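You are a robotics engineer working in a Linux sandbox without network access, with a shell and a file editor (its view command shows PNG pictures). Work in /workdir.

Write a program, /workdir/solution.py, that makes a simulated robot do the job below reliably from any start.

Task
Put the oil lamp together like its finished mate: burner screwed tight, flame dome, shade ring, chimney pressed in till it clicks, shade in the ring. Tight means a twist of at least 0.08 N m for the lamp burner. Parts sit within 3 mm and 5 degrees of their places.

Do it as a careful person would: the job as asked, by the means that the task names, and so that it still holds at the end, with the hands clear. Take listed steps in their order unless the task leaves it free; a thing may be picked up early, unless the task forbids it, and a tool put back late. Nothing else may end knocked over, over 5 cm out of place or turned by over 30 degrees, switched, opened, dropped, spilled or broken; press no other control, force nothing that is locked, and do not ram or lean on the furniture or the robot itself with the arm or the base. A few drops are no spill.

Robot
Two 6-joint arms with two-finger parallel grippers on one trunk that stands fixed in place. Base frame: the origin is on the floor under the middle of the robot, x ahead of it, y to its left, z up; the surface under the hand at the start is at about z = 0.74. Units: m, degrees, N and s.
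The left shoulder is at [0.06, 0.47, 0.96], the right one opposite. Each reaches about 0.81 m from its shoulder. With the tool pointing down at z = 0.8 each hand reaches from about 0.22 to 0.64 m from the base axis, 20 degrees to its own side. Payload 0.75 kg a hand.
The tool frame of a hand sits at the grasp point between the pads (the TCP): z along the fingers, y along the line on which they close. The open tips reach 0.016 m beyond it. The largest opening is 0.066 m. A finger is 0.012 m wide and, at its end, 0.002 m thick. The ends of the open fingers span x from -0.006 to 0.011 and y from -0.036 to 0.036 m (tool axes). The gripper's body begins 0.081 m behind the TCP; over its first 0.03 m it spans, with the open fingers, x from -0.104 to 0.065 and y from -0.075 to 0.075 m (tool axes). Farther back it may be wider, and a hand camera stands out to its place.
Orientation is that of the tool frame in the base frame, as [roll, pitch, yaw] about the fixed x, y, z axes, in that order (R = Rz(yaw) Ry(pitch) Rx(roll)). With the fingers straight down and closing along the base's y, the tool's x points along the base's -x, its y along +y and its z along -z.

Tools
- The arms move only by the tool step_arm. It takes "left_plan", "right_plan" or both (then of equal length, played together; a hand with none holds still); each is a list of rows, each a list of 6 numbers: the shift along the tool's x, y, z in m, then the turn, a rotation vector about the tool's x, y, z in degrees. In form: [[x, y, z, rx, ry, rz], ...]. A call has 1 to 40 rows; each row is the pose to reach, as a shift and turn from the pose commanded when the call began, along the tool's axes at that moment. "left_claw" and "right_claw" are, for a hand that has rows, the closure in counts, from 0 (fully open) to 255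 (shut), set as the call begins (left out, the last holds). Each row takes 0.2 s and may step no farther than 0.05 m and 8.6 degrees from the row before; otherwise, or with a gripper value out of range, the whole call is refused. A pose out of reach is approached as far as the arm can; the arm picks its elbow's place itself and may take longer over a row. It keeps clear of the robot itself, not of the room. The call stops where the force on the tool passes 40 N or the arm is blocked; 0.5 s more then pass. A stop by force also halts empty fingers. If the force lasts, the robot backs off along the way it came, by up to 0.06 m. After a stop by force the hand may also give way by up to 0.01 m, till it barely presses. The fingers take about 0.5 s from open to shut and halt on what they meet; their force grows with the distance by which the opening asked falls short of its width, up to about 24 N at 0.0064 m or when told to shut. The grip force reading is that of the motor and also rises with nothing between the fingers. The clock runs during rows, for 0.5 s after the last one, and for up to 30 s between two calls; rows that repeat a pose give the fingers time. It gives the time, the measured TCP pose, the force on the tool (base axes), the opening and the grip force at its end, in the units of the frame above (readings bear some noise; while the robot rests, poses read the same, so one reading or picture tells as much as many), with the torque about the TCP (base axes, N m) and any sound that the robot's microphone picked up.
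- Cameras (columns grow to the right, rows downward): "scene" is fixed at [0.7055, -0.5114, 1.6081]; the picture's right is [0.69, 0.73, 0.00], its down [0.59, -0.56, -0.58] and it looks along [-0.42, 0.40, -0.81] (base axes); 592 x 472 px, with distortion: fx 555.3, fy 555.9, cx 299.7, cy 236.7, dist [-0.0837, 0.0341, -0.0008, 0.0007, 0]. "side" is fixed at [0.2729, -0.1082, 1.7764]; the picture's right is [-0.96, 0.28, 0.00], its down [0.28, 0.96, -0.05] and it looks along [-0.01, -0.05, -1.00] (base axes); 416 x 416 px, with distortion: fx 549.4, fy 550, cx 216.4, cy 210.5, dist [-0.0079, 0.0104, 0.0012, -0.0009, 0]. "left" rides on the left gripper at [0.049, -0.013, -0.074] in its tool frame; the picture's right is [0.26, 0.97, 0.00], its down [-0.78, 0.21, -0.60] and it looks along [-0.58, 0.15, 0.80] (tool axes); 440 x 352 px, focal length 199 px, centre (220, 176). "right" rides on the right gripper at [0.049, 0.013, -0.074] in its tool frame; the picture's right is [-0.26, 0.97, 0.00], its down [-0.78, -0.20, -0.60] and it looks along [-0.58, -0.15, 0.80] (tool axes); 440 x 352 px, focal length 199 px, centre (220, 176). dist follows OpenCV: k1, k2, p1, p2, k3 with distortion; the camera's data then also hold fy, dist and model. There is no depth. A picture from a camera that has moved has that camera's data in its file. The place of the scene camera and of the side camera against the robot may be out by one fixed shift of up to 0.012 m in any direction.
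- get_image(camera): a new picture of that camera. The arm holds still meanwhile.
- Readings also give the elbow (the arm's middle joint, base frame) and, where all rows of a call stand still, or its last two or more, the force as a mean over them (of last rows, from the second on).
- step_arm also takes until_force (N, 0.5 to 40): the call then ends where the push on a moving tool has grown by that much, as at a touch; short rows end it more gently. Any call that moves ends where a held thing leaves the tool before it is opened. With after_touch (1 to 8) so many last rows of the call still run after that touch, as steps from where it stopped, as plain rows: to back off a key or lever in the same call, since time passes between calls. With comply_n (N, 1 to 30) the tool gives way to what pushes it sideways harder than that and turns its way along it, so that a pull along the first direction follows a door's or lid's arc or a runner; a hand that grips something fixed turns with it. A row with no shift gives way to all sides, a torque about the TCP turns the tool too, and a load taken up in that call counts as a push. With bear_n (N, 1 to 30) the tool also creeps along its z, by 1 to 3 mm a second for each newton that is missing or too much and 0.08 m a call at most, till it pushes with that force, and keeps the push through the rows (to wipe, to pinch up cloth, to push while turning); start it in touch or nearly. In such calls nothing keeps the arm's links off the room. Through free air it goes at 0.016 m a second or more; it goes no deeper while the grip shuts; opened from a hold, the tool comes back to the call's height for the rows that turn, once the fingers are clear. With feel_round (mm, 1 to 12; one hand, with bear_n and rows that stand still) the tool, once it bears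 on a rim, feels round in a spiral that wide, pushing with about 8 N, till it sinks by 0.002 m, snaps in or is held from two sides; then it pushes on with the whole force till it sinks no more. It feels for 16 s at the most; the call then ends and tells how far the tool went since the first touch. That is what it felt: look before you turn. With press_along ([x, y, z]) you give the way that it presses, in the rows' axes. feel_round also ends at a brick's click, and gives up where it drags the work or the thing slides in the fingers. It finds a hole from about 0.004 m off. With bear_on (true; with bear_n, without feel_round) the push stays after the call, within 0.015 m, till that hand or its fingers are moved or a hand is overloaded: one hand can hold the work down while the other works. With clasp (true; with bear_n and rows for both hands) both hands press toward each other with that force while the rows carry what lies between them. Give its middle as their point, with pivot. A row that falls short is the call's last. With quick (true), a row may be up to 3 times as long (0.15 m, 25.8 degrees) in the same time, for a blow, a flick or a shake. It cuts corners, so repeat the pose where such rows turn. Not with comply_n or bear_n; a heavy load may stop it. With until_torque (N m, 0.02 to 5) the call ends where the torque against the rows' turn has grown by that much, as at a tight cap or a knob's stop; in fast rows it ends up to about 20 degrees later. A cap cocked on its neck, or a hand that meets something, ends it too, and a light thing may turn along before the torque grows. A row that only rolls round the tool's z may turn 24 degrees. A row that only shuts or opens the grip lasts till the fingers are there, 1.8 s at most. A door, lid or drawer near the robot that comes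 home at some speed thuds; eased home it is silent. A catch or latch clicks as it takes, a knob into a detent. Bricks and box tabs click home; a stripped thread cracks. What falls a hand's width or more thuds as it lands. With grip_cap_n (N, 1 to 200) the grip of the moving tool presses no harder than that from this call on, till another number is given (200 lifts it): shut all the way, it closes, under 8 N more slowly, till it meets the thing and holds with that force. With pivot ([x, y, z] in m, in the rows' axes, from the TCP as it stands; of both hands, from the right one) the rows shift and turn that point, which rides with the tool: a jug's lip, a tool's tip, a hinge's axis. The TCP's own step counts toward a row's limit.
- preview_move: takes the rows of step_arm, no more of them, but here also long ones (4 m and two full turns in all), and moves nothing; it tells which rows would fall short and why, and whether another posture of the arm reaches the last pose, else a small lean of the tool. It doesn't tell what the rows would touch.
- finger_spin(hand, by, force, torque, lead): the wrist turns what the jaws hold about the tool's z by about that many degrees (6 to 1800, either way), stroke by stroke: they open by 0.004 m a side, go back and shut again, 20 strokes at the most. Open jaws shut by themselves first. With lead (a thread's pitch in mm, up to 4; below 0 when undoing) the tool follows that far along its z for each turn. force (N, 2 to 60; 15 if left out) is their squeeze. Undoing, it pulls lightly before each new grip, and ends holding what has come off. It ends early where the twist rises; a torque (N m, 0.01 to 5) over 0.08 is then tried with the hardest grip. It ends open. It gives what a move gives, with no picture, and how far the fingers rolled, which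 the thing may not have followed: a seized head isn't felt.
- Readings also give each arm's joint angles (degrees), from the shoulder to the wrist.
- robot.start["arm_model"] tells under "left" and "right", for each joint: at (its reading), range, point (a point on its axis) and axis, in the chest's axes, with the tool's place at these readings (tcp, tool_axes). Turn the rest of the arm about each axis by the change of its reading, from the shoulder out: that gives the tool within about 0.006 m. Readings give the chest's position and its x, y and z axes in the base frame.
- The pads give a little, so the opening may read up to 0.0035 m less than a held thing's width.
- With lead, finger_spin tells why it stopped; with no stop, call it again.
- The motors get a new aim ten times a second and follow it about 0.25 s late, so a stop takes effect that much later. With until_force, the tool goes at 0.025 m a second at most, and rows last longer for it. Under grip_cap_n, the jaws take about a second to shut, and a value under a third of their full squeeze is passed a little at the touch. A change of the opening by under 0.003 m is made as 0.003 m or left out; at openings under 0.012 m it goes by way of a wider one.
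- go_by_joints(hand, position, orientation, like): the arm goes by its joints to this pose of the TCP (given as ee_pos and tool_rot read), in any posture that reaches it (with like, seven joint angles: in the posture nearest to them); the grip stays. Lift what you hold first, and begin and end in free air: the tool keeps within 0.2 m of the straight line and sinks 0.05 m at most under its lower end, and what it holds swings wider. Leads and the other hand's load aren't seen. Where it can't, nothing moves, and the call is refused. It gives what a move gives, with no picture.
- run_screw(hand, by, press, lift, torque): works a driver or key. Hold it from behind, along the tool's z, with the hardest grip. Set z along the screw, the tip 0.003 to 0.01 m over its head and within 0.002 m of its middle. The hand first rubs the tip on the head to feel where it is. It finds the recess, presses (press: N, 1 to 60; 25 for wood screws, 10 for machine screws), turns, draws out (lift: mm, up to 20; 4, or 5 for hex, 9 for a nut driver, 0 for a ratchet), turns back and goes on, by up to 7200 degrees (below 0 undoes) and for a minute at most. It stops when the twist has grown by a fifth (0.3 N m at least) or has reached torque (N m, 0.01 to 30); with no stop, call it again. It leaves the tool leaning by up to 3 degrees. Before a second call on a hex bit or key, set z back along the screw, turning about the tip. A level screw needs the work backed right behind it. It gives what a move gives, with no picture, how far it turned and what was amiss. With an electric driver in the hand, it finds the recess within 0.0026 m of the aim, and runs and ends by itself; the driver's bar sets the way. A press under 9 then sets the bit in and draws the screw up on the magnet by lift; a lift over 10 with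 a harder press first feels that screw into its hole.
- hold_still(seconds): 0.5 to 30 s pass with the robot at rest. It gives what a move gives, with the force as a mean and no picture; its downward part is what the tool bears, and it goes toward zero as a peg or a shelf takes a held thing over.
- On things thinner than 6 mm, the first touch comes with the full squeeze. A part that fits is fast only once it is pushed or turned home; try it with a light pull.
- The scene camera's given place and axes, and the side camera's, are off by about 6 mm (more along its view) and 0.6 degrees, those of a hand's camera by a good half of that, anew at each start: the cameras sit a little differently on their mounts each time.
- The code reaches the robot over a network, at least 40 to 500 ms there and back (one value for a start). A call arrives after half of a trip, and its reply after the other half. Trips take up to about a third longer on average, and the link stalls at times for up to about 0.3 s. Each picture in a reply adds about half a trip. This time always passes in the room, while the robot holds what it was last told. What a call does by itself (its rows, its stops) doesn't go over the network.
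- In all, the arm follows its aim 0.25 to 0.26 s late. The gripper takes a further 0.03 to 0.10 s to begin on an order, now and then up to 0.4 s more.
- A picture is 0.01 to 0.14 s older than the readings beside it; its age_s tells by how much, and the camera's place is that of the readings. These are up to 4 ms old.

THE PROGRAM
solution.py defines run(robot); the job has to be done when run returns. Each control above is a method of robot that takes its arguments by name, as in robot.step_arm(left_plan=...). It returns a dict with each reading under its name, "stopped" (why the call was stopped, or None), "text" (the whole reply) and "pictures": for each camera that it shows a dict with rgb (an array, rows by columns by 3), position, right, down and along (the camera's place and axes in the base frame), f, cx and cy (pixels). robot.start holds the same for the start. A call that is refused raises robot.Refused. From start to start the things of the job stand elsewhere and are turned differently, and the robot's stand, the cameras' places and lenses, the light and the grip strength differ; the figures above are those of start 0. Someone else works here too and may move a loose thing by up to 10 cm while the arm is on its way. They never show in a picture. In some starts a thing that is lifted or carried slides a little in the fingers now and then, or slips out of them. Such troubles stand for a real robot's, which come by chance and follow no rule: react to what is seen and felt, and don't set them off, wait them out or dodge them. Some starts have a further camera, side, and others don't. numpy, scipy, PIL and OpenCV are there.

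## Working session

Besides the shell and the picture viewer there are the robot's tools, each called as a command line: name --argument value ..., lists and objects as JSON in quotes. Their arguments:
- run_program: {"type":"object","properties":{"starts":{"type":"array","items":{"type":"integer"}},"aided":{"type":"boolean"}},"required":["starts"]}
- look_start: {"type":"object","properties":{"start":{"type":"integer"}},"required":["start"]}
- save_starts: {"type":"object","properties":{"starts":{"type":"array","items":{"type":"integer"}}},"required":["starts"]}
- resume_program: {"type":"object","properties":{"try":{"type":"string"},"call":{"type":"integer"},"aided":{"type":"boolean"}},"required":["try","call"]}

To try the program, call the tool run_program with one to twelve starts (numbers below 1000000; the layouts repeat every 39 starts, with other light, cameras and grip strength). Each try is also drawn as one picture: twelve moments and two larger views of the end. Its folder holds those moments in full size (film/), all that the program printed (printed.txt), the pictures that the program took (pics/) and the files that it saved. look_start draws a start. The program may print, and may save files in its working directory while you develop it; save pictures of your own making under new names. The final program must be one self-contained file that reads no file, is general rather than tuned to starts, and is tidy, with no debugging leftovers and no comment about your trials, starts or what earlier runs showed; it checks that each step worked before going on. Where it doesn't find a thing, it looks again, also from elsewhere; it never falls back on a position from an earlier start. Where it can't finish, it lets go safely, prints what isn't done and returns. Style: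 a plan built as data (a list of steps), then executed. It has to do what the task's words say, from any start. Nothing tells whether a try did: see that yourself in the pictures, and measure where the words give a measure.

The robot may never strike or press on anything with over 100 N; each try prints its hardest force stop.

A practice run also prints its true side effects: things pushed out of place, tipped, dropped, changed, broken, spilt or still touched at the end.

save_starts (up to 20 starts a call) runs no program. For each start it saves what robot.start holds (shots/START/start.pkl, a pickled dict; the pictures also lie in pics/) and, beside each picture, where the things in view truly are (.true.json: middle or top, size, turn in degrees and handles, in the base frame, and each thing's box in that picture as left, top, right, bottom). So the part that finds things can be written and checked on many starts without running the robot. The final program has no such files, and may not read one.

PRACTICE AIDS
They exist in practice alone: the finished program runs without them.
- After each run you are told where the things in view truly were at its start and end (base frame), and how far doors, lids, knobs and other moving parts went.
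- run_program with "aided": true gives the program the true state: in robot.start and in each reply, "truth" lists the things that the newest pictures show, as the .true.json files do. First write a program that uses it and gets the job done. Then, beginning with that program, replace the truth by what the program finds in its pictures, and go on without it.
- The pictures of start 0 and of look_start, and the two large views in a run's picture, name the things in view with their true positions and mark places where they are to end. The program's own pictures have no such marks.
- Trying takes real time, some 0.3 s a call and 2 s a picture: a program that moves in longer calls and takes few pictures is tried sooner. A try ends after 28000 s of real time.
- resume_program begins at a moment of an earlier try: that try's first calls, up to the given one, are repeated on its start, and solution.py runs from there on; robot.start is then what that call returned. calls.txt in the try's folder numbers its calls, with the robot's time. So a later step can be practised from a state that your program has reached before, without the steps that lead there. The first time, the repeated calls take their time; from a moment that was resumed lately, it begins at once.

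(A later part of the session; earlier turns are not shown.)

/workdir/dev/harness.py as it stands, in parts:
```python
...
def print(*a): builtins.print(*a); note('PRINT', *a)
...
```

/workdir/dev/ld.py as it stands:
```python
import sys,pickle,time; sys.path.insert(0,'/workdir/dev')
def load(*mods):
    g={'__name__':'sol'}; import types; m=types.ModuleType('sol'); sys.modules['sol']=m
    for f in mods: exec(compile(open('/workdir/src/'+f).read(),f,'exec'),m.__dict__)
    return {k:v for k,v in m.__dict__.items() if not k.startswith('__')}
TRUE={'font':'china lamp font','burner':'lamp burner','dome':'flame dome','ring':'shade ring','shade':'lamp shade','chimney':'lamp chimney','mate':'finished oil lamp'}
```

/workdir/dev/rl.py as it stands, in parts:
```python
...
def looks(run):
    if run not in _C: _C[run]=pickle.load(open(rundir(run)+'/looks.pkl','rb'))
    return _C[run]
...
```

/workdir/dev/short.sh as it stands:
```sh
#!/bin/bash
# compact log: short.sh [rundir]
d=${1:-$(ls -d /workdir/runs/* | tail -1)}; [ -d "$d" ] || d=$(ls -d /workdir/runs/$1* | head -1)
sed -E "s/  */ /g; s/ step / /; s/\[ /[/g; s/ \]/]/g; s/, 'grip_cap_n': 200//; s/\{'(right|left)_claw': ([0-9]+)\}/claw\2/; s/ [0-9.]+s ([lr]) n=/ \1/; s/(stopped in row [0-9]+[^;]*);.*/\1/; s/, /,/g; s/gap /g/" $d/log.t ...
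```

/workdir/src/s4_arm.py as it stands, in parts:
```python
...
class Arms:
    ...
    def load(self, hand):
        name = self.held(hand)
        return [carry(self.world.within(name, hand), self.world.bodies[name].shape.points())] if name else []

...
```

```bash
cd /workdir; cat src/s2_vision.py
```

```text
# ---------------------------------------------------------------- shapes

class Shape:
    """A solid of revolution, drawn as closed loops of (radius, height) in mm, anticlockwise."""
    CELL = 0.0001

    def __init__(self, colour, *loops):
        loops = [np.array(loop) / 1000 for loop in loops]
        self.colour = colour
        self.start = np.vstack(loops)
        self.run = np.vstack([np.roll(loop, -1, 0) - loop for loop in loops])
        before = np.vstack([loop - np.roll(loop, 1, 0) for loop in loops])
        self.normal, self.normal_before = (unit(d[:, ::-1] * [1, -1]) for d in (self.run, before))
        self.radius, self.height = self.start.max(0)
        self.middle = Z * self.height / 2
        self.size = np.hypot(self.radius, self.height / 2)
        solid = np.zeros((int(self.height / self.CELL) + 6, int(self.radius / self.CELL) + 5), np.uint8)
        for loop in loops:
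            cv2.fillPoly(solid, [np.round(loop / self.CELL + [0, 2]).astype(np.int32)], 1)
        self.solid = cv2.erode(solid, np.ones((3, 3), np.uint8)) > 0
        heights = np.linspace(0, self.height, int(self.height / 0.003) + 2)
        rows = solid[np.round(heights / self.CELL + 2).astype(int)]
        self.skin = np.column_stack([(rows * np.arange(rows.shape[1])).max(1) * self.CELL, heights])

    def points(self):
        """Points spread over the outside."""
        turn = np.radians(np.arange(0, 360, 30))
        r, z = self.skin[np.linspace(0, len(self.skin) - 1, 7).astype(int)].T[..., None]
        return np.stack([r * np.cos(turn), r * np.sin(turn), z + 0 * turn], -1).reshape(-1, 3)

    def distance(self, points):
        """How far points keep from the outside; below zero within it."""
        r = np.hypot(points[:, 0], points[:, 1])[:, None] - self.skin[:, 0]
        z = np.maximum(abs(points[:, 2:] - self.skin[:, 1]) - 0.0015, 0)
        return np.where(z > 0, np.hypot(np.maximum(r, 0), z), r).min(1)

    def blocks(self, starts, ways, length):
        """Which of these rays pass through the solid within their length."""
        nearest = ((self.middle - starts) * ways).sum(1)
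        half = np.sqrt(np.maximum(self.size ** 2 + nearest ** 2 - ((self.middle - starts) ** 2).sum(1), 0))
        first, last = np.maximum(nearest - half, 0.0002), np.minimum(nearest + half, length)
        blocked = last > first
        t = first[blocked, None] + (last - first)[blocked, None] * np.linspace(0, 1, 90) ** 1.5
        at = starts[blocked, None] + ways[blocked, None] * t[..., None]
        row = np.clip(at[..., 2] / self.CELL + 2.5, 0, self.solid.shape[0] - 1).astype(int)
        column = np.minimum(np.hypot(at[..., 0], at[..., 1]) / self.CELL + 0.5, self.solid.shape[1] - 1)
        blocked[blocked] = self.solid[row, column.astype(int)].any(1)
        return blocked

    def edges(self, eye, step):
        """Edge points that can be seen from the eye, with their tangents and outward ways."""
        off, facing = np.hypot(eye[0], eye[1]), np.arctan2(eye[1], eye[0])
        r, z = self.start.T
        a, b = self.normal_before, self.normal

        count = np.where(r > 0, 2 * np.pi * r / step + 6, 0).astype(int)
        i = np.repeat(np.arange(len(r)), count)
        turn = 2 * np.pi * (np.arange(len(i)) - (np.cumsum(count) - count)[i] + i % 2 / 2) / count[i]
        front_a, front_b = (n[i, 0] * (off * np.cos(turn) - r[i]) + n[i, 1] * (eye[2] - z[i]) > 0
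                            for n in (a, b))
        convex, sharp = a[:, 0] * b[:, 1] > a[:, 1] * b[:, 0], (a * b).sum(1) < 0.6
        keep = (front_a != front_b) & convex[i] | front_a & front_b & sharp[i]
        i, turn = i[keep], turn[keep]
        circles = np.column_stack([turn, self.start[i], np.tile([0, 1, 0], (len(i), 1)), unit(a + b)[i]])

        grazing = (b[:, 0] * r - b[:, 1] * (eye[2] - z)) / np.maximum(b[:, 0] * off, 1e-9)
        count = np.where((b[:, 0] > 1e-6) & (abs(grazing) < 1), norm(self.run, axis=1) / step + 0.8, 0)
        count = count.astype(int)
        i = np.repeat(np.arange(len(r)), count)
        along = (np.arange(len(i)) - (np.cumsum(count) - count)[i] + 0.5) / count[i]
        sides = [np.column_stack([way * np.arccos(grazing[i]), self.start[i] + self.run[i] * along[:, None],
                                  np.insert(unit(self.run)[i], 1, 0, axis=1), b[i]]) for way in (1, -1)]

        rows = np.vstack([circles] + sides)
        cos, sin = np.cos(rows[:, 0] + facing), np.sin(rows[:, 0] + facing)
        points, tangents, outward = (
            np.column_stack([out * cos - side * sin, out * sin + side * cos, up])
            for out, side, up in ((rows[:, 1], 0, rows[:, 2]), rows[:, 3:6].T, (rows[:, 6], 0, rows[:, 7])))
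        seen = ~self.blocks(points + outward * 0.0001, unit(eye - points), np.inf)
        return points[seen], tangents[seen], outward[seen]


SHAPES = {
    'font': Shape('blue', [(0, 0), (39.8, 0), (39.8, 4.4), (26.2, 9), (16.4, 15.4), (13, 22.6), (12.7, 27.9),
                           (13.9, 33.7), (22.9, 40.6), (34, 46.9), (39.4, 52.1), (41.1, 61), (39.9, 67.9),
                           (32.3, 75.2), (24.1, 82.6), (15.3, 85.8), (14.3, 95.9), (11, 96), (10.8, 87),
                           (0, 87)]),
    'burner': Shape('brass', [(0, 0), (10.9, 0), (10.8, 6), (13.7, 6), (19.9, 11.5), (20, 15.4), (24, 15.6),
                              (24, 16.3), (20.5, 16.3), (20.5, 24.4), (6.1, 24.4), (6, 38), (4.7, 40), (0, 40)]),
    'dome': Shape('brass', [(11.1, 0), (12.4, 0), (12.4, 18.4), (11.2, 22.4), (7, 27), (6, 27), (10, 22),
                            (11.1, 18)]),
    'ring': Shape('brass', [(40.9, 0), (49.3, 0), (49.9, 8.8), (48.5, 9), (47.4, 1.7), (40.9, 1.2)],
                  [(21, 0), (25.1, 0), (25.2, 7), (21, 7.2)]),
    'chimney': Shape('glass', [(14.7, 0), (16.25, 0), (16.2, 16.4), (21.55, 33.8), (21.6, 47.3), (14.1, 75),
                               (13.05, 108), (11.5, 108), (12.6, 75), (20, 47), (20, 34), (14.7, 16.5)]),
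    'shade': Shape('pink', [(42.9, 0), (46.2, 0), (45.9, 8.1), (49.2, 12), (49.8, 18.3), (47.7, 28.5),
                            (44.1, 38.2), (36.7, 48), (30.5, 55.6), (25.3, 58.7), (24.8, 69.1), (21.6, 69.1),
                            (21.5, 58.5), (33, 48), (44, 25)]),
}
COLLAR = 0.086


# ---------------------------------------------------------------- pictures

def sample(image, uv):
    uv = uv.astype(np.float32)
    return cv2.remap(image, uv[..., 0], uv[..., 1], cv2.INTER_LINEAR, borderMode=cv2.BORDER_CONSTANT)


def disc(radius):
    return cv2.getStructuringElement(cv2.MORPH_ELLIPSE, (2 * radius + 1, 2 * radius + 1))


@dataclass
class Outline:
    """A shape's edge points in the room and in a picture; rim marks those against the background."""
    points: np.ndarray
    uv: np.ndarray
    normal: np.ndarray
    rim: np.ndarray
    share: float


@dataclass
class Fit:
    """A fitted frame, what the picture says of a twist from it, and how well it agrees."""
    frame: np.ndarray
    information: np.ndarray = None
    pull: np.ndarray = None
    quality: float = 0.0
    share: float = 0.0


class View:
    """One picture with its lens, its place and the parts of it that the robot leaves free."""

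    def __init__(self, camera, picture, frame):
        self.camera, self.frame = camera, frame
        self.image = picture['rgb'].astype(np.float32)
        self.focal = np.array([picture['f'], picture.get('fy', picture['f'])])
        self.centre = np.array([picture['cx'], picture['cy']]) - 0.5
        self.bend = np.array(picture.get('dist', np.zeros(5)), float)
        self.free = np.ones(self.image.shape[:2], np.float32)
        self.colours = {}

    def lens(self, local):
        depth = np.maximum(local[..., 2], 0.004)
        x, y = local[..., 0] / depth, local[..., 1] / depth
        if self.bend.any():
            k1, k2, p1, p2, k3 = self.bend
            r = np.minimum(x * x + y * y, 1)
            gain = 1 + r * (k1 + r * (k2 + r * k3))
            x, y = (x * gain + 2 * p1 * x * y + p2 * (r + 2 * x * x),
                    y * gain + 2 * p2 * x * y + p1 * (r + 2 * y * y))
        return np.stack([x, y], -1) * self.focal + self.centre

    def project(self, points):
        return self.lens(carry(inverse(self.frame), points))

    def depth(self, points):
        return (points - self.frame[:3, 3]) @ self.frame[:3, 2]

    def scale(self, points):
        """Pixels to the metre at these points."""
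        return self.focal[0] / np.maximum(self.depth(points), 0.02)

    def shows(self, points):
        return (sample(self.free, self.project(points)[None])[0] > 0.99) & (self.depth(points) > 0.02)

    def cover(self, solids, margin):
        """Takes convex solids, each given by its corners, out of the free part."""
        mask = np.zeros(self.free.shape, np.uint8)
        for corners in solids:
            if self.depth(corners).max() > 0.01:
                uv = np.clip(self.project(corners), -4000, 4000)
                cv2.fillConvexPoly(mask, cv2.convexHull(np.round(uv).astype(np.int32)), 1)
        self.free[cv2.dilate(mask, disc(margin)) > 0] = 0

    def sort_colours(self, grey):
        """Maps how much each pixel looks like each material; returns the table's tint and lightness."""
        logs = np.log(cv2.GaussianBlur(self.image, (0, 0), 0.8) + 4)
        tint = np.dstack([logs[..., 0] - logs[..., 1], logs[..., 1] - logs[..., 2], logs.mean(2)])
        spots = table_grid(0.015, (0.22, 0.68), (-0.5, 0.2))
        spots = spots[self.shows(spots)]
        if len(spots) > 250 or grey is None:
            seen = sample(tint, self.project(spots)[None])[0] if len(spots) > 50 else tint.reshape(-1, 3)
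            plain = (abs(seen[:, 0]) < 0.15) & (abs(seen[:, 1] - 0.06) < 0.17)
            grey = np.median(seen[plain] if plain.any() else seen, 0)
        red, yellow, light = np.moveaxis(tint - grey.astype(np.float32), -1, 0)
        soft = cv2.GaussianBlur(red, (0, 0), 1.0)
        self.colours = {
            'blue': ramp(-red - yellow, 0.14, 0.38),
            'brass': ramp(yellow, 0.2, 0.55) * ramp(red, 0.55, 0.42) * ramp(red, -0.05, 0.05),
            'pink': ramp(red, 0.07, 0.17) * ramp(yellow, 0.22, 0.14) * ramp(light, -1.0, -0.6),
            'glass': ramp(-soft, 0.012, 0.055) * ramp(-red - yellow, 0.25, 0.12) * ramp(light, -0.55, -0.25)
            * ramp(-soft, 0.24, 0.16),
            'table': ramp(np.hypot(red, yellow), 0.1, 0.04),
            'pale': ramp(np.hypot(red, yellow), 0.55, 0.35) * ramp(light, -0.6, -0.2)}
        return grey

    def outline(self, shape, frame, screens=(), spacing=3.0):
        """The shape's edges that neither the robot nor one of the screens (shape, frame) hides."""
        eye = self.frame[:3, 3]
        local_eye = carry(inverse(frame), eye)
        step = max(spacing * norm(local_eye - shape.middle) / self.focal[0], shape.size / 25)
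        local, tangents, outward = shape.edges(local_eye, step)
        beside = local + unit(np.cross(tangents, local - local_eye)) * np.sign(
            (np.cross(tangents, local - local_eye) * outward).sum(1))[:, None] * shape.size * 0.04
        rim = ~shape.blocks(np.tile(local_eye, (len(local), 1)), unit(beside - local_eye), np.inf)
        if shape.colour == 'blue':
            rim &= local[:, 2] < COLLAR
        points = carry(frame, local)
        keep = self.shows(points) if len(points) else np.zeros(0, bool)
        for screen, at in screens:
            starts, goal = carry(inverse(at), points[keep]), carry(inverse(at), eye)
            keep[keep] = ~screen.blocks(starts, unit(goal - starts), norm(goal - starts, axis=1))
        uv = self.project(points[keep])
        along = unit(self.project(carry(frame, local + tangents * 1e-4)[keep]) - uv)
        normal = along[:, ::-1] * [1, -1]
        normal *= np.sign(((self.project(carry(frame, beside)[keep]) - uv) * normal).sum(1))[:, None]
        return Outline(points[keep], uv, normal, rim[keep], rim[keep].sum() / max(rim.sum(), 1))

    def seek(self, uv, normal, reach, image=None):
        """The offset and strength of the edge near each point: any edge, or a fall in the given image."""
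        t = np.arange(-reach - 1, reach + 1.01, 0.5)
        line = uv[:, None] + normal[:, None] * t[:, None]
        across = (normal[:, ::-1] * [-1, 1])[:, None]
        values = sum(sample(self.image if image is None else image, line + across * k) for k in (-1, 0, 1)) / 3
        slope = values[:, :-2] - values[:, 2:]
        if image is None:
            light = slope.mean(-1)
            slope = np.sqrt(light ** 2 + 4 * ((slope - light[..., None]) ** 2).sum(-1))
        slope = np.maximum(slope, 0) * (sample(self.free, line)[:, 1:-1] > 0.99)
        before, here, after, t = slope[:, :-2], slope[:, 1:-1], slope[:, 2:], t[2:-2]
        peaks = here * ((here >= before) & (here > after) & (before > 0) & (after > 0))
        at = np.arange(len(uv)), (peaks * np.exp(-0.6 * (t / reach) ** 2)).argmax(1)
        curve = np.minimum(before[at] - 2 * here[at] + after[at], -1e-6)
        return t[at[1]] + 0.5 * np.clip(0.5 * (before[at] - after[at]) / curve, -1, 1), peaks[at]

    def slopes(self, points, normal, origin):
        """How far each edge point moves along its normal for a twist about the origin."""
        uv = self.project(points)
        push = np.column_stack([((self.project(points + axis * 1e-5) - uv) * normal).sum(1) / 1e-5
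                                for axis in np.eye(3)])
        return np.hstack([push, np.cross(points - origin, push)])

    def match(self, shape, frame, reach, screens=()):
        """Slides the outline over its colour's map; returns the best score and its shift in pixels."""
        line = self.outline(shape, frame, screens, 4.0)
        if line.rim.sum() < 10:
            return 0.0, np.zeros(2)
        pick = np.flatnonzero(line.rim)[::max(1, line.rim.sum() // 70)]
        size = shape.size * self.scale(carry(frame, shape.middle))
        depth = max(1.5, size * 0.04) if shape is SHAPES['ring'] else max(2.3, size * 0.08)
        ticks = np.linspace(-reach, reach, 2 * int(min(reach / depth * 1.2, 22)) + 3)
        shifts = np.stack(np.meshgrid(ticks, ticks), -1).reshape(-1, 2)
        inside, outside = (line.uv[pick] + way * depth * line.normal[pick] + shifts[:, None] for way in (-1, 1))
        free = sample(self.free, inside) * sample(self.free, outside)
        colour = self.colours[shape.colour]
        score = ((sample(colour, inside) - sample(colour, outside)) * free).sum(1)
        score /= np.maximum(free.sum(1), len(pick) * min(0.55 / line.share, 1.6))
        best = (score - 0.03 * (norm(shifts, axis=1) / reach) ** 2).argmax()
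        return score[best], shifts[best]

    def fit(self, shape, frame, expected, prior, screens=(), reaches=(3, 2, 1.5)):
        """Pulls the shape onto the picture's edges, from frame on, under a prior about expected."""
        stiffness = np.linalg.inv(prior)
        for reach in reaches:
            line = self.outline(shape, frame, screens)
            if line.rim.sum() < 10:
                return Fit(frame)
            by_colour = reach > 3
            offset, strength = self.seek(line.uv, line.normal, reach,
                                         self.colours[shape.colour] if by_colour else None)
            weight = ramp(strength, 0.04, 0.15) * line.rim if by_colour else ramp(strength, 2, 8)
            weight = weight * np.where(line.rim, 1, 0.5) * 8 / reach ** 2
            offset += 0 if by_colour else 0.15 * line.rim
            slopes = self.slopes(line.points, line.normal, frame[:3, 3])
            twist, back = np.zeros(6), change(frame, expected)
            for width, power in ((0.6, 1), (0.4, 1), (0.35, 2), (0.35, 2), (0.35, 2)):
                trust = weight / (1 + ((offset - slopes @ twist) / (reach * width)) ** 2) ** power
                information = slopes.T @ (slopes * trust[:, None])
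                twist = np.linalg.solve(information + stiffness, slopes.T @ (trust * offset) + stiffness @ back)
            frame = nudged(frame, twist)
        miss = offset - slopes @ twist
        on_edge = (ramp(abs(miss), 1.2, 0.7) * ramp(strength, 1.5, 4))[line.rim].mean()
        inset = max(1.5, (0.075 if shape.colour == 'glass' else 0.03) * shape.size * self.scale(frame[:3, 3]))
        inside, outside = ((line.uv + way * inset * line.normal)[None, line.rim] for way in (-1, 1))
        coloured = sample(self.colours[shape.colour], inside)
        if shape.colour == 'glass':
            pale = self.colours['pale']
            coloured = np.maximum(coloured, sample(pale, inside) - sample(pale, outside))
        return Fit(frame, information, slopes.T @ (trust * miss), on_edge * ramp(coloured.mean(), 0.1, 0.45),
                   line.share)


def table_grid(step, x=(0.14, 0.84), y=(-0.66, 0.44)):
    return np.stack(np.meshgrid(np.arange(*x, step), np.arange(*y, step), [TABLE]), -1).reshape(-1, 3)
```

```bash
cd /workdir; ls runs | tail -14; dev/short.sh 029_start11 | cut -c1-230 | head -120
```

```text
027_start4
027_start5
027_start6
027_start8
028_start4
029_start1
029_start11
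029_start19
029_start32
029_start33
029_start5
029_start8
029_start9
030_start32
STEP find the parts
fingers left True [-1.29 2.39 0.06]
#2 2.5s go_b l n=0 [220.1 469.8 1022.3] g65.9 F [4.9,-0.6,3.2] [0.09,0.28,0.03]
fingers right False [0. 0. 0.]
#4 5.0s go_b r n=0 [221.9 -469.9 1022.6] g65.9 F [5.5,-0.7,3.8] [-0.01,-0.19,-0.01]
#5 look scene | err
#6 look side | err
search mate ['scene','side'] True [1.18 1.18 -0.75] [0.751,-0.007,0.788]
search shade ['scene','side'] True [1.25 1.25 -0.08] [0.366,-0.253,0.775]
search font ['scene','side'] True [1.2 1.2] [0.507,0.003,0.788]
search burner ['scene','side'] True [1.24 1.23 0.01] [0.317,0.075,0.76]
search dome ['scene','side'] True [0.16 -0.05 -0.09] [0.621,-0.028,0.754]
search ring ['scene','side'] True [0.48 0.48] [0.438,0.128,0.744]
search chimney ['scene','side'] True [1.1 1.09 1.02] [0.568,-0.127,0.76]
MARK None 6
STEP stand the font within reach
>> move font
>> pick font ('right',14.63,20,[46.0,56.0,31.0,1.0,73.0,-4.0])
#7 r3 claw77 [219.9 -470.4 1021.] g45.9 F [1.6,-0.5,0.4] [-0.08,0.02,0.03]
#8 r34 [503.7 1.6 906.8] g45.9 F [-15.3,-14.9,-1.8] [-0.2,0.12,0.0]
#9 look right fo:0.99/0.5/17 ri!:0.05/0.8/-1 ma!:0.22/0.9/-1 do!:0.00/1.0/-1 | err fo[-30.9 45.4 -0.]
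#10 look scene ms:0.90/0.8/1 ma:0.96/0.7/0 fo!:0.02/0.8/-1 ri:0.94/1.0/1 bu:0.96/1.0/1 do:0.81/1.0/0 ch!:0.24/0.9/-1 | err do[2.5 7. 0.5] ri[2.9 6.2 0.5] bu[1.7 6.2 0.]
#11 look side ms:0.95/0.9/1 ma:0.95/0.6/0 fo!:0.30/0.8/-1 sh:1.00/1.0/0 do:0.92/1.0/0 ch!:0.24/1.0/-1 | err do[2.3 7. 0.5] sh[3.9 7.6 0.5]
#12 r10 [536.1 -44.9 854.7] g45.9 F [-5.1,-3.2,2.2] [-0.04,-0.06,0.04]
 settle [0. -0.73 -2.2] [-0.16 0.13 0.15] q [46. 54. 43. 2. 63. -5.]
#13 look right fo!:0.29/0.5/-1 ri!:0.05/0.9/-1 do!:0.23/1.0/-1 | err
#14 look scene ms:0.92/0.8/0 ma:0.95/0.7/0 fo!:0.00/0.7/-1 sh:0.99/0.2/0 ri:0.94/1.0/1 bu:0.96/1.0/1 do:0.79/1.0/0 | err do[2.3 7. 0.5] ri[2.8 6.3 0.5] sh[3.7 7.8 0.5] bu[1.6 6. 0.]
#15 look side ms:0.92/0.9/1 ma:0.94/0.6/0 sh:1.00/1.0/0 ri:0.91/0.3/0 bu:0.73/1.0/1 do:0.93/1.0/0 ch!:0.12/1.0/-1 | err do[2.2 7.1 0.5] ri[2.9 6.1 0.5] sh[3.9 7.9 0.5] bu[1.6 6.3 0.]
search font ['right','scene','side'] True [0.83 0.42 0.41] [0.525,-0.025,0.788]
PRINT Trouble when I came to stand the font within reach: the font has been moved.
>> recover
#16 r3 claw31 [535.9 -45. 854.] g58.1 F [-4.1,-4.0,-1.2] [0.0,-0.11,0.0]
#17 r8 [535.5 -45.5 905.5] g58.1 F [3.8,3.1,-5.2] [0.22,-0.16,0.01]
#18 look right fo:0.84/0.7/0 fo:0.93/0.6/1 ri!:0.01/0.8/-1 do!:0.00/0.9/-1 | err fo[-24.3 38.1 -0.]
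>> move font
>> pick font ('right',14.18,20,[44.0,52.0,38.0,0.0,70.0,-1.0])
#19 r3 claw77 [537.1 -45.3 914.9] g45.9 F [0.8,0.4,-2.8] [0.15,-0.04,-0.01]
#20 r1 [554.2 -69.4 904.9] g45.9 F [4.4,2.3,3.2] [-0.06,0.28,0.0]
#21 look right fo:0.98/0.5/3 ri!:0.02/0.5/-1 ma:0.62/0.5/5 ch!:0.03/0.5/-1 do!:0.00/0.8/-1 | err fo[-20.1 34.9 0.]
#22 look scene ms:0.92/0.8/0 ma:0.94/0.7/0 fo!:0.07/0.9/-1 sh:0.98/0.4/0 ri:0.94/1.0/1 bu:0.96/1.0/1 do:0.81/1.0/0 ch!:0.03/0.4/-1 | err do[2.4 5.4 0.5] ri[2.6 4. 0.5] sh[4.6 5.4 0.5] bu[1.5 3.6 0.]
#23 look side ms:0.92/0.9/1 ma:0.94/0.6/0 sh:1.00/1.0/0 ri:0.92/0.6/0 bu:0.75/1.0/1 do:0.94/1.0/0 ch!:0.09/0.8/-1 | err do[2.4 5.5 0.5] ri[2.6 3.9 0.5] sh[4.7 5.5 0.5] bu[1.6 3.8 0.]
search chimney ['right','scene','side'] True [0.46 0.27 0.26] [0.535,-0.139,0.76]
#24 r8 [551.9 -67. 854.4] g45.9 F [-13.0,-10.5,1.2] [0.08,-0.23,-0.01]
 settle [-1.46 -0.95 -3.11] [-0.47 0.48 0.16] q [43. 54. 44. 0. 63. -1.]
#25 look right ch:1.00/0.2/0 fo:0.89/0.6/1 ri!:0.00/0.5/-1 ms:0.55/0.4/11 ma:0.59/0.3/2 ch:1.00/0.2/0 | err fo[-17.1 31.8 0.] ch[-12.3 33.1 0.1]
#26 look scene ms:0.92/0.8/0 ma:0.94/0.7/0 fo!:0.08/0.7/-1 sh:0.98/0.4/0 ri:0.93/1.0/1 bu:0.96/1.0/1 do:0.80/1.0/0 | err do[3.9 4.3 0.5] ri[4. 2.7 0.5] sh[6.2 4.2 0.5] bu[3. 2.4 0.]
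#27 look side ms:0.91/0.9/1 ma:0.91/0.6/0 sh:1.00/1.0/0 ri:0.90/0.8/0 bu:0.77/1.0/1 do:0.93/1.0/0 ch!:0.15/0.8/-1 | err do[3.9 4.4 0.5] ri[4. 2.7 0.5] sh[6.3 4.2 0.5] bu[3. 2.5 0.]
#28 r5 [553.4 -66.6 841.7] g45.9 F [-1.9,-1.1,3.7] [-0.12,0.25,0.0]
 settle [-0.15 -0.01 -0.84] [-0.04 0.25 0.05] q [43. 55. 45. 1. 60. -1.]
#29 look right fo:0.87/0.6/1 ch:0.90/0.2/0 | err fo[-17.1 31.7 0.] ch[-12.4 33. 0.1]
#30 r3 claw255 [553.5 -65.7 841.2] g28.5 F [0.7,1.4,3.7] [0.21,0.2,0.03]
#31 look right fo:0.92/0.5/0 | err fo[-17.4 32.2 -0.1]t0.3/0
#32 r8 [551.6 -66.8 870.2] g28.5 F [6.7,4.9,-10.3] [0.17,-0.07,0.02]
#33 look right fo:0.89/0.5/1 ri!:0.03/0.5/-1 ch:1.00/0.2/0 | err fo[-17.5 31.7 0.1]t1.2/1 ch[-12.6 32.8 0.1]
#34 look scene ms:0.93/0.8/0 ma:0.94/0.7/0 fo!:0.02/0.7/-1 sh:0.98/0.4/0 ri:0.94/1.0/1 bu:0.96/1.0/1 do:0.67/1.0/0 | err do[3.7 4.1 0.5] ri[3.8 2.5 0.5] sh[6. 3.9 0.5] bu[2.8 2.1 0.]
#35 look side ms:0.93/0.9/1 ma:0.91/0.6/0 sh:1.00/1.0/0 ri:0.93/0.7/0 bu:0.79/1.0/1 do:0.86/1.0/0 ch!:0.12/0.9/-1 | err do[3.7 4.1 0.5] ri[3.8 2.4 0.5] sh[6.1 3.9 0.5] bu[2.8 2.3 0.]
>> set_down right font None
#36 r24 [551.2 -66.2 874.3] g28.5 F [-0.7,-0.6,-2.7] [0.12,-0.24,-0.01] stops so far: 1,the hardest at 40 N stopped in row 3 (right hand): the force on the tool passed its limit at 40 N (the readings are from after the stop)
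PRINT Trouble when I came to stand the font within reach: the right arm was stopped: stopped in row 3 (right hand): the force on the tool passed its limit at 40 N (the readings are from after the stop)
>> recover
#37 r3 claw255 [550.7 -66.6 873.9] g28.5 F [-11.3,-9.7,-2.5] [0.12,-0.24,0.01] stops so far: 1,the hardest at 40 N
#38 r9 [551.4 -66.1 922.4] g28.5 F [-3.2,-1.8,-7.2] [0.14,-0.13,-0.01] stops so far: 1,the hardest at 40 N
#39 look right fo:0.96/0.5/0 ri!:0.10/0.5/-1 ch:1.00/0.2/0 | err fo[-17.7 31.1 0.2]t1.1/1 ch[-12.6 32.8 0.1]
>> set_down right font
#40 117.8s go_b r n=0 [550.4 -66.9 918.4] g28.5 F [10.6,9.2,-2.0] [-0.11,0.19,0.0] stops so far: 1,the hardest at 40 N
#41 r24 [555.1 -85.4 896.4] g28.5 F [-16.1,-11.7,-7.4] [0.09,-0.24,0.0] stops so far: 2,the hardest at 40 N stopped in row 3 (right hand): the force on the tool passed its limit at 40 N (the readings are from after the stop)
PRINT Trouble when I came to stand the font within reach: the right arm was stopped: stopped in row 3 (right hand): the force on the tool passed its limit at 40 N (the readings are from after the stop)
>> recover
#42 r3 claw255 [552.3 -80.8 897.2] g28.5 F [-16.6,-13.0,-6.9] [0.16,-0.21,-0.02] stops so far: 2,the hardest at 40 N
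#43 r8 [554.1 -80.3 960.6] g28.5 F [-6.6,-4.6,-3.6] [0.11,-0.23,-0.03] stops so far: 2,the hardest at 40 N
#44 look right fo:0.93/0.5/0 ri!:0.26/0.5/-1 ch:1.00/0.1/1 | err fo[-18. 30.7 -0.3]t2.1/2 ch[-12.8 32.9 0.1]
>> set_down right font
#45 124.6s go_b r n=0 [553.5 -81. 942.] g28.5 F [11.5,9.5,-6.6] [-0.13,0.17,-0.01] stops so far: 2,the hardest at 40 N
#46 r30 [563.4 -97. 926.] g28.5 F [-14.4,-9.5,-6.0] [0.08,-0.23,-0.05] stops so far: 3,the hardest at 40 N stopped in row 4 (right hand): the force on the tool passed its limit at 40 N (the readings are from after the stop)
PRINT Trouble when I came to stand the font within reach: the right arm was stopped: stopped in row 4 (right hand): the force on the tool passed its limit at 40 N (the readings are from after the stop)
>> recover
#47 r3 claw255 [560.8 -93.4 926.3] g28.5 F [-14.9,-10.5,-5.9] [0.15,-0.24,-0.02] stops so far: 3,the hardest at 40 N
#48 look right fo:0.96/0.5/0 ri!:0.20/0.4/-1 ms:0.59/0.4/2 ch:1.00/0.3/7 | err fo[-14.4 30.5 1.4]t5.0/5 ch[-11.4 32.2 0.2]
>> set_down right font
#49 129.1s go_b r n=0 [560.4 -93.8 924.3] g28.5 F [6.9,5.1,-1.7] [0.03,0.02,-0.02] stops so far: 3,the hardest at 40 N
#50 r27 [570.1 -116.5 901.] g28.5 F [-4.3,-3.0,-5.4] [0.01,-0.1,0.01] stops so far: 4,the hardest at 40 N stopped in row 4 (right hand): the force on the tool passed its limit at 40 N (the readings are from after the stop)
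PRINT Trouble when I came to stand the font within reach: the right arm was stopped: stopped in row 4 (right hand): the force on the tool passed its limit at 40 N (the readings are from after the stop)
>> recover
#51 r3 claw255 [568.4 -117.7 892.2] g28.5 F [19.9,13.8,-2.8] [-0.14,0.15,0.04] stops so far: 4,the hardest at 40 N
#52 r7 [567.6 -117.9 915.5] g28.5 F [-3.1,-1.5,-9.7] [0.19,-0.2,-0.01] stops so far: 4,the hardest at 40 N
#53 look right fo:0.93/0.5/0 ms!:0.36/0.6/-1 ma:0.53/0.5/1 ch:1.00/0.2/5 | err fo[-12.7 30.7 0.4]t7.6/8 ch[-10.8 31.7 0.2]
>> set_down right font
#54 136.2s go_b r n=0 [567.4 -118.1 915.7] g28.5 F [-1.2,-1.1,-4.3] [0.22,-0.18,0.02] stops so far: 4,the hardest at 40 N
#55 r29 [568.1 -119.4 916.7] g28.5 F [-1.7,-0.9,-5.0] [0.18,-0.19,0.03] stops so far: 5,the hardest at 40 N stopped in row 4 (right hand): the force on the tool passed its limit at 40 N (the readings are from after the stop)
PRINT Trouble when I came to stand the font within reach: the right arm was stopped: stopped in row 4 (right hand): the force on the tool passed its limit at 40 N (the readings are from after the stop)
>> recover
#56 r3 claw255 [567.2 -118.8 916.6] g28.5 F [-3.2,-2.5,-4.9] [0.18,-0.21,0.04] stops so far: 5,the hardest at 40 N
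#57 r5 [568.4 -117.3 944.] g28.5 F [-4.5,-3.7,-2.0] [0.1,-0.26,0.02] stops so far: 5,the hardest at 40 N
#58 look right fo:0.95/0.6/1 ms!:0.39/0.6/-1 ma:0.53/0.2/1 | err fo[-16.7 30.1 0.4]t5.4/5
>> set_down right font
#59 142.6s go_b r n=0 [567.9 -117.6 943.9] g28.5 F [1.4,1.0,-3.1] [-0.07,-0.08,-0.06] stops so far: 5,the hardest at 40 N
#60 r30 [572.8 -132.5 885.7] g28.5 F [-1.9,-0.5,-4.6] [0.08,-0.15,-0.04] stops so far: 6,the hardest at 40 N stopped in row 4 (right hand): the force on the tool passed its limit at 40 N (the readings are from after the stop)
PRINT Trouble when I came to stand the font within reach: the right arm was stopped: stopped in row 4 (right hand): the force on the tool passed its limit at 40 N (the readings are from after the stop)
STEP put everything down
>> recover
#61 r3 claw255 [571.8 -133.4 879.4] g28.5 F [16.4,11.2,-2.3] [-0.17,0.18,0.03] stops so far: 6,the hardest at 40 N
#62 look right fo:0.98/0.5/0 ms!:0.09/0.6/-1 ma!:0.09/0.7/-1 | err fo[-12.6 32.3 0.5]t11.1/11
>> set_down right font
#63 147.4s go_b r n=0 [571.1 -134. 879.4] g28.5 F [-14.9,-9.0,-5.3] [0.18,-0.23,-0.01] stops so far: 6,the hardest at 40 N
#64 r30 [571.8 -133.9 884.9] g28.5 F [6.7,4.4,-1.1] [-0.17,0.15,-0.03] stops so far: 7,the hardest at 40 N stopped in row 5 (right hand): the force on the tool passed its limit at 40 N (the readings are from after the stop)
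PRINT Trouble when I came to put everything down: the right arm was stopped: stopped in row 5 (right hand): the force on the tool passed its limit at 40 N (the readings are from after the stop)
>> recover
#65 r3 claw255 [571.7 -133.9 884.5] g28.5 F [6.3,3.4,-0.9] [-0.2,0.08,-0.02] stops so far: 7,the hardest at 40 N
#66 look right fo:0.95/0.5/0 ms!:0.08/0.6/-1 ma!:0.12/0.7/-1 | err fo[-11.8 31.7 0.3]t11.1/11
>> set_down right font
#67 152.1s go_b r n=0 [571.3 -133.8 884.1] g28.5 F [2.9,1.8,-2.9] [-0.02,-0.12,-0.03] stops so far: 7,the hardest at 40 N
#68 r30 [569.6 -135. 877.4] g28.5 F [7.0,4.3,-0.8] [-0.09,0.14,0.0] stops so far: 8,the hardest at 40 N stopped in row 3 (right hand): the force on the tool passed its limit at 40 N (the readings are from after the stop)
PRINT Trouble when I came to put everything down: the right arm was stopped: stopped in row 3 (right hand): the force on the tool passed its limit at 40 N (the readings are from after the stop)
>> recover
#69 r3 claw255 [569.6 -135. 877.] g28.5 F [5.5,3.7,-1.3] [-0.1,0.19,0.0] stops so far: 8,the hardest at 40 N
#70 r5 [570.5 -134.5 896.] g28.5 F [-9.0,-6.4,-4.5] [0.13,-0.26,0.01] stops so far: 8,the hardest at 40 N
#71 look right fo:0.94/0.5/0 ms!:0.07/0.6/-1 ma!:0.11/0.8/-1 | err fo[-12.5 32.1 0.2]t11.2/11
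>> set_down right font
#72 158.3s go_b r n=0 [569.6 -134.7 896.8] g28.5 F [-9.8,-6.0,-3.9] [0.16,-0.24,0.02] stops so far: 8,the hardest at 40 N
#73 r32 [567.5 -137. 882.] g28.5 F [0.7,0.7,-6.0] [-0.03,0.02,0.0] stops so far: 9,the hardest at 40 N stopped in row 4 (right hand): the force on the tool passed its limit at 40 N (the readings are from after the stop)
```

```bash
cd /workdir; cat dev/cj.py; cat dev/t_plan.py; cat dev/t_ref.py; grep -h "pick font" runs/0[12]*/log.txt | cut -c1-120 | sort | uniq -c | sort -k9 | head -40
```

```text
"""cj.py run from to: commanded and read joints"""
from t_ref import *
run,n0,n1=sys.argv[1],int(sys.argv[2]),int(sys.argv[3]); cmd={}; q={}
for n,nm,k,r in looks(run)[1]:
    if nm=='get_image': continue
    h=k.get('hand') or ('left' if 'left_plan' in k else 'right'); rd=np.delete(r[h+'_joint angles'],2); rows=[]
    if nm=='go_by_joints': q[h]=np.delete(k['like'],2); cmd[h]=forward(h,q[h])
    elif h in cmd:
        q0=q[h]
        for row in k[h+'_plan']:
            f=cmd[h]@nudged(np.eye(4),np.r_[row[:3],np.radians(row[3:])]); p=posture_near(h,f,q[h]); q[h]=q[h] if p is None else p; rows.append(q[h]-q0)
        cmd[h]=f
    if n0<=n<=n1: print(n,nm[:4],h[0],'read',rd.round(1),'lag',(rd-q[h]).round(1) if not r['stopped'] else ('STOP '+r['stopped'][11:17],[x[:3].round(1).tolist() for x in rows[:4]]),r[h+'_wrist_force'],'REACH' if 'reach' in r['text'] else '')
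    if r['stopped']: q[h]=rd; cmd[h]=forward(h,rd)
"""plans every layout from the truth"""
from ld import *
globals().update(load('s1_base.py','s2_vision.py','s3_world.py','s4_arm.py','s5_plan.py'))
import tr
np.set_printoptions(linewidth=200,suppress=True,precision=2)
class R: pass
def setup(i):
    r=R(); r.start=tr.load(i); a=Arms(r); w=a.world; T=tr.truth(i)
    for h in HANDS: w.joints[h]=PARKED.copy()
    for n,t in TRUE.items():
        if t not in T: continue
        t=T[t]; c=np.array(t['centre'])
        if n=='chimney': w.put(n,None,resting(SHAPES[n],RESTS[n][0],c,HEAD[i]),ON_TABLE)
        else: w.put(n,None,pose([c[0],c[1],TABLE]),ON_TABLE)
    w.stood=[w.middle(n)[:2] for n in w.bodies]
    for c in a.cameras: w.joints={h:np.delete(r.start[h+'_joint angles'],2) for h in HANDS}; w.map_table(w.view(c,r.start['pictures'][c])); w.joints={h:PARKED.copy() for h in HANDS}
    if 'mate' in w.bodies:
        for part,kind in MATE_PARTS.items(): w.put(part,'mate',pose(Z*SEAT[kind]),spread(.5,.3))
    return a,w,Planner(w)
import os
if os.path.exists('/workdir/out/head.pkl'): HEAD=pickle.load(open('/workdir/out/head.pkl','rb'))
else:
    import t_start; HEAD={}
    for i in range(39):
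        st=tr.load(i); st,w,V=t_start.start(i,[c for c in('scene','side') if c in st['pictures']])
        HEAD[i]=heading_of(w.frame('chimney')[:3,2]) if w.search('chimney',V) else 0.0
    pickle.dump(HEAD,open('/workdir/out/head.pkl','wb'))
def lean(way): return round(lean_of(way.grasp))
for i in eval(sys.argv[1]):
    NAME='font'; t0=time.time(); a,w,p=setup(i); o=[]
    def move(n,way,shun=None):
        if way.cost==np.inf: o.append(f'{n[:2]}:STUCK'); return False
        put=p.onto_table(way.hand,n,way.grasp,p.places(way.hand,n,shun)); w.lay(n,put.frame,ON_TABLE)
        o.append(f'{n[:2]}>{way.hand[0]}{lean(way)}({way.cost:.1f}){w.middle(n)[:2]}'+('L' if w.tilt(n)>20 else '')); return True
    if p.font_should_move(): move('font',p.relay('font'))
    for n in('burner','dome','ring','chimney','shade'):
        NAME=n
        if n not in w.bodies: o.append(n+'?'); continue
        for k in range(4):
            way,straight=p.route(n)
            if way.cost==np.inf:
                b=p.blocker(n)
                if b is None or not move(b,p.relay(b,w.middle(b)),w.middle(b)): o.append(n+':STUCK'); break
            elif straight: o.append(f'{n[:2]}:{way.hand[0]}{lean(way)}({way.cost:.1f})'); break
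            else: move(n,way)
        w.put(n,'font',pose(Z*SEAT[n]),spread(1,1))
    print(i,' '.join(o),f'{time.time()-t0:.0f}s',flush=True)
from rl import *
globals().update(load('s1_base.py','s2_vision.py','s3_world.py','s4_arm.py','s5_plan.py'))
import copy
def state(run,n):
    n_,cam,pic,d,truth=[l for l in looks(run)[0] if l[0]<=n][-1]; w=World()
    for k,(p,b) in d['bodies'].items(): w.put(k,p,b,np.eye(6))
    w.__dict__.update({k:copy.deepcopy(v) for k,v in d.items() if k!='bodies'}); return w
if __name__=='__main__':
  for r in (1,3,4,6,8):
    w=state(f'027_start{r}',9999); p=Planner(w); way=p.onto_table('right','chimney',w.within('right','chimney'),p.places('right','chimney'))
    print(r,w.posture('right').round(0),way.posture.round(0),way.cost.round(2),way.frame[:3,3],forward('right',way.posture)[:3,3],forward('right',way.posture)[:3,2])
      1 >> pick font ('right', 0.48, 10, [42.0, 32.0, 72.0, -1.0, 66.0, 7.0])
      1 >> pick font ('right', 4.28, 10, [41.0, 32.0, 74.0, -0.0, 65.0, 1.0])
      1 >> pick font ('right', 4.73, 10, [42.0, 33.0, 70.0, -1.0, 66.0, 8.0])
      1 >> pick font ('left', 4.64, 10, [50.0, 34.0, 69.0, -1.0, 67.0, 8.0])
      1 >> pick font ('right', 3.86, 10, [34.0, 39.0, 60.0, -1.0, 71.0, 7.0])
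      1 >> pick font ('right', 14.18, 20, [44.0, 52.0, 38.0, 0.0, 70.0, -1.0])
      1 >> pick font ('left', 6.47, 30, [39.0, 53.0, 39.0, 3.0, 58.0, -5.0])
      1 >> pick font ('right', 14.63, 20, [46.0, 56.0, 31.0, 1.0, 73.0, -4.0])
```

```bash
cd /workdir; cat > dev/ph.py <<'E'
import pickle,glob,numpy as np,sys
rows=[]
for d in sorted(glob.glob('/workdir/runs/0[2-9]*')):
    try: looks,calls=pickle.load(open(d+'/looks.pkl','rb'))
    except Exception as e: continue
    prev=None
    for n,name,k,r in calls:
        if name=='step_arm' and prev is not None:
            h='left' if 'left_plan' in k else 'right'
            q0=np.delete(prev[h+'_joint angles'],2); q1=np.delete(r[h+'_joint angles'],2)
            gap=prev[h+'_finger_gap']; ff=prev[h+'_finger_force']
            st=r['stopped'] and 'force' in r['stopped']
            if st or (q0[2]<62 and len(k[h+'_plan'])>3 and q1[1]-q0[1]<-0.5):
                rows.append((q0[2],d[-12:],n,h[0],len(k[h+'_plan']),q0[1:3].round(0),q1[1:3].round(0),round(gap*1e3),ff,'STOP '+r['stopped'][11:18] if st else '', 'torque' if 'until_torque' in k else ''))
        if 'left_joint angles' in r: prev=r
for x in sorted(rows,key=lambda x:x[0]):
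    if '029_start11' in x[1] and x[2]>36 or '029_start32' in x[1] and x[2]>30 or '030' in x[1]: continue
    print(*x[1:])
E
python3 dev/ph.py
```

```text
/029_start32 28 l 26 [59. 19.] [59. 25.] 28 26.9 STOP row 3 ( 
/029_start11 12 r 10 [56. 31.] [54. 44.] 46 0.1  
/029_start32 23 l 37 [56. 33.] [56. 32.] 28 27.1 STOP row 4 ( 
s/029_start8 170 r 40 [63. 35.] [ 24. 129.] 26 33.0  
s/029_start9 148 l 6 [52. 36.] [52. 41.] 46 24.9  
s/029_start5 170 l 20 [56. 36.] [39. 77.] 62 0.0  
s/029_start9 174 r 28 [64. 36.] [44. 89.] 26 25.3  
s/029_start9 172 r 8 [67. 37.] [64. 36.] 26 25.4  
s/029_start9 160 l 35 [52. 37.] [-42. 132.] 62 0.1  
s/029_start8 168 r 8 [66. 37.] [63. 35.] 26 33.0  
s/029_start5 167 l 7 [58. 40.] [56. 36.] 42 0.0  
/029_start11 36 r 24 [54. 41.] [54. 41.] 28 30.6 STOP row 3 ( 
/029_start32 18 l 35 [56. 41.] [56. 40.] 28 26.7 STOP row 4 ( 
s/029_start9 21 r 20 [60. 41.] [28. 84.] 46 24.4  
s/027_start3 123 r 36 [61. 42.] [ -9. 131.] 46 32.5  
s/027_start3 121 r 8 [65. 42.] [61. 42.] 46 32.8  
s/029_start9 19 r 8 [63. 42.] [60. 41.] 46 25.3  
s/029_start9 157 l 8 [54. 43.] [52. 37.] 62 0.0  
/029_start19 226 r 6 [37. 43.] [37. 50.] 26 33.0  
/029_start11 17 r 8 [54. 44.] [53. 37.] 58 0.0  
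s/029_start5 54 r 8 [65. 44.] [61. 45.] 46 32.8  
s/029_start5 56 r 26 [61. 45.] [34. 97.] 46 32.8  
s/022_start2 166 l 32 [48. 45.] [-42. 132.] 62 0.0  
s/023_start2 166 l 32 [48. 45.] [-42. 132.] 62 0.0  
s/025_start2 166 l 32 [48. 45.] [-42. 131.] 62 0.1  
s/026_start2 166 l 32 [48. 45.] [-42. 132.] 62 0.1  
/029_start11 32 r 8 [55. 46.] [54. 41.] 28 31.3  
s/027_start5 45 r 8 [64. 46.] [60. 46.] 46 33.1  
s/027_start5 47 r 24 [60. 46.] [34. 98.] 46 32.9  
/029_start19 94 r 4 [51. 47.] [49. 46.] 66 0.1  
/029_start19 121 r 20 [58. 48.] [24. 86.] 23 33.3  
s/027_start6 160 r 5 [59. 48.] [46. 48.] 26 24.1  
/029_start19 119 r 8 [62. 48.] [58. 48.] 23 32.9  
s/027_start1 150 l 23 [58. 48.] [33. 96.] 46 33.1  
s/027_start6 158 r 8 [62. 49.] [59. 48.] 27 23.8  
/029_start19 238 r 19 [37. 49.] [26. 91.] 66 0.0  
s/027_start1 148 l 8 [61. 49.] [58. 48.] 46 33.1  
s/027_start3 178 r 5 [56. 50.] [44. 51.] 26 33.2  
s/022_start2 163 l 8 [50. 51.] [48. 45.] 62 0.1  
s/027_start1 129 l 8 [61. 51.] [57. 51.] 46 33.3  
s/027_start1 131 l 9 [57. 51.] [52. 48.] 58 0.0  
/029_start19 105 r 7 [49. 51.] [46. 47.] 66 0.0  
s/029_start5 271 r 8 [62. 51.] [58. 51.] 26 32.8  
s/029_start1 138 l 22 [56. 51.] [33. 97.] 46 32.7  
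s/029_start1 136 l 8 [60. 51.] [56. 51.] 46 33.2  
s/029_start5 273 r 38 [58. 51.] [ 23. 127.] 26 33.2  
/029_start19 267 r 6 [27. 52.] [26. 58.] 49 32.7  
/029_start19 153 l 17 [56. 52.] [26. 83.] 46 32.3  
s/027_start3 176 r 8 [59. 52.] [56. 50.] 26 32.6  
/029_start19 151 l 8 [60. 52.] [56. 52.] 46 32.5  
s/027_start4 75 r 5 [46. 52.] [46. 55.] 66 0.1  
s/027_start4 73 r 15 [47. 52.] [46. 52.] 66 0.0  
/029_start19 56 r 6 [49. 53.] [48. 51.] 66 0.1  
s/027_start4 45 r 8 [48. 54.] [46. 49.] 66 0.1  
s/029_start1 95 r 17 [42. 54.] [37. 81.] 42 0.0  
s/027_start4 31 r 23 [53. 54.] [46. 50.] 46 32.8  
s/027_start4 104 r 7 [47. 54.] [44. 50.] 66 0.0  
s/027_start4 29 r 8 [57. 54.] [53. 54.] 46 32.7  
s/027_start4 62 r 5 [46. 54.] [45. 54.] 66 0.0  
s/027_start4 147 l 8 [62. 56.] [57. 57.] 46 33.1  
s/029_start1 42 r 24 [53. 56.] [45. 54.] 46 32.9  
s/027_start1 27 r 23 [47. 56.] [44. 61.] 46 32.4  torque
s/023_start2 197 r 21 [42. 56.] [  1. 100.] 26 30.2  
s/027_start1 66 r 5 [45. 56.] [44. 58.] 66 0.0  
s/029_start1 40 r 8 [56. 56.] [53. 56.] 46 32.8  
/029_start33 108 r 22 [53. 56.] [ 11. 103.] 23 33.3  
s/027_start8 142 l 14 [54. 57.] [34. 70.] 46 32.7  
s/027_start8 171 r 17 [52. 57.] [35. 90.] 26 33.3  
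s/027_start8 140 l 8 [58. 57.] [54. 57.] 46 32.3  
s/029_start1 49 r 30 [46. 57.] [44. 62.] 46 32.1  torque
s/027_start4 149 l 17 [57. 57.] [45. 81.] 45 28.6  
/029_start33 106 r 8 [56. 57.] [53. 56.] 23 32.8  
s/029_start1 25 r 8 [56. 57.] [51. 57.] 58 0.3  
s/029_start1 91 r 7 [45. 58.] [43. 54.] 66 0.2  
s/027_start8 169 r 8 [56. 58.] [52. 57.] 26 33.5  
s/023_start2 176 r 8 [48. 58.] [44. 53.] 58 0.0  
s/029_start1 81 r 5 [45. 58.] [43. 57.] 66 0.1  
s/029_start1 252 r 25 [31. 58.] [  8. 118.] 66 0.0  
s/029_start1 72 r 5 [45. 59.] [44. 58.] 66 0.1  
s/027_start1 82 r 7 [44. 59.] [42. 56.] 66 0.0  
/029_start33 18 r 18 [43. 60.] [22. 96.] 29 33.5  
s/028_start4 12 r 28 [10. 60.] [ -5. 134.] 66 0.1  
s/022_start2 22 r 8 [54. 61.] [49. 60.] 58 0.5  
s/023_start2 174 r 12 [55. 61.] [48. 58.] 26 4.5  
s/028_start4 34 l 28 [10. 61.] [ -5. 134.] 66 0.1  
s/023_start2 195 r 8 [44. 61.] [42. 56.] 26 30.2  
s/027_start1 198 r 18 [50. 61.] [31. 97.] 26 32.6  
/029_start19 177 r 19 [53. 61.] [33. 99.] 26 32.7  
/029_start19 175 r 8 [57. 61.] [53. 61.] 26 32.8  
s/028_start4 14 r 32 [10. 61.] [ -6. 134.] 66 0.0  
s/029_start1 181 r 16 [50. 61.] [36. 88.] 26 32.6  
s/027_start1 196 r 8 [54. 61.] [50. 61.] 26 33.1  
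s/027_start1 30 r 6 [44. 61.] [43. 60.] 66 0.1  
s/028_start4 36 l 32 [10. 62.] [ -5. 134.] 66 0.0  
/029_start19 198 r 37 [52. 62.] [ 23. 136.] 26 33.0  
/029_start19 196 r 8 [55. 62.] [52. 62.] 26 32.6  
s/025_start2 290 r 5 [36. 62.] [36. 62.] 26 32.7 STOP row 2 ( 
s/029_start1 112 r 3 [30. 85.] [29. 85.] 24 32.9 STOP row 1 ( 
s/029_start9 37 r 38 [29. 86.] [30. 83.] 39 24.5 STOP row 29  torque
s/027_start6 42 r 37 [25. 93.] [26. 91.] 39 23.7 STOP row 13  torque
s/027_start6 45 r 5 [25. 93.] [25. 93.] 39 24.5 STOP row 1 ( 
s/021_start0 30 r 8 [ 32. 104.] [ 28. 103.] 46 23.6 STOP row 6 ( 
```

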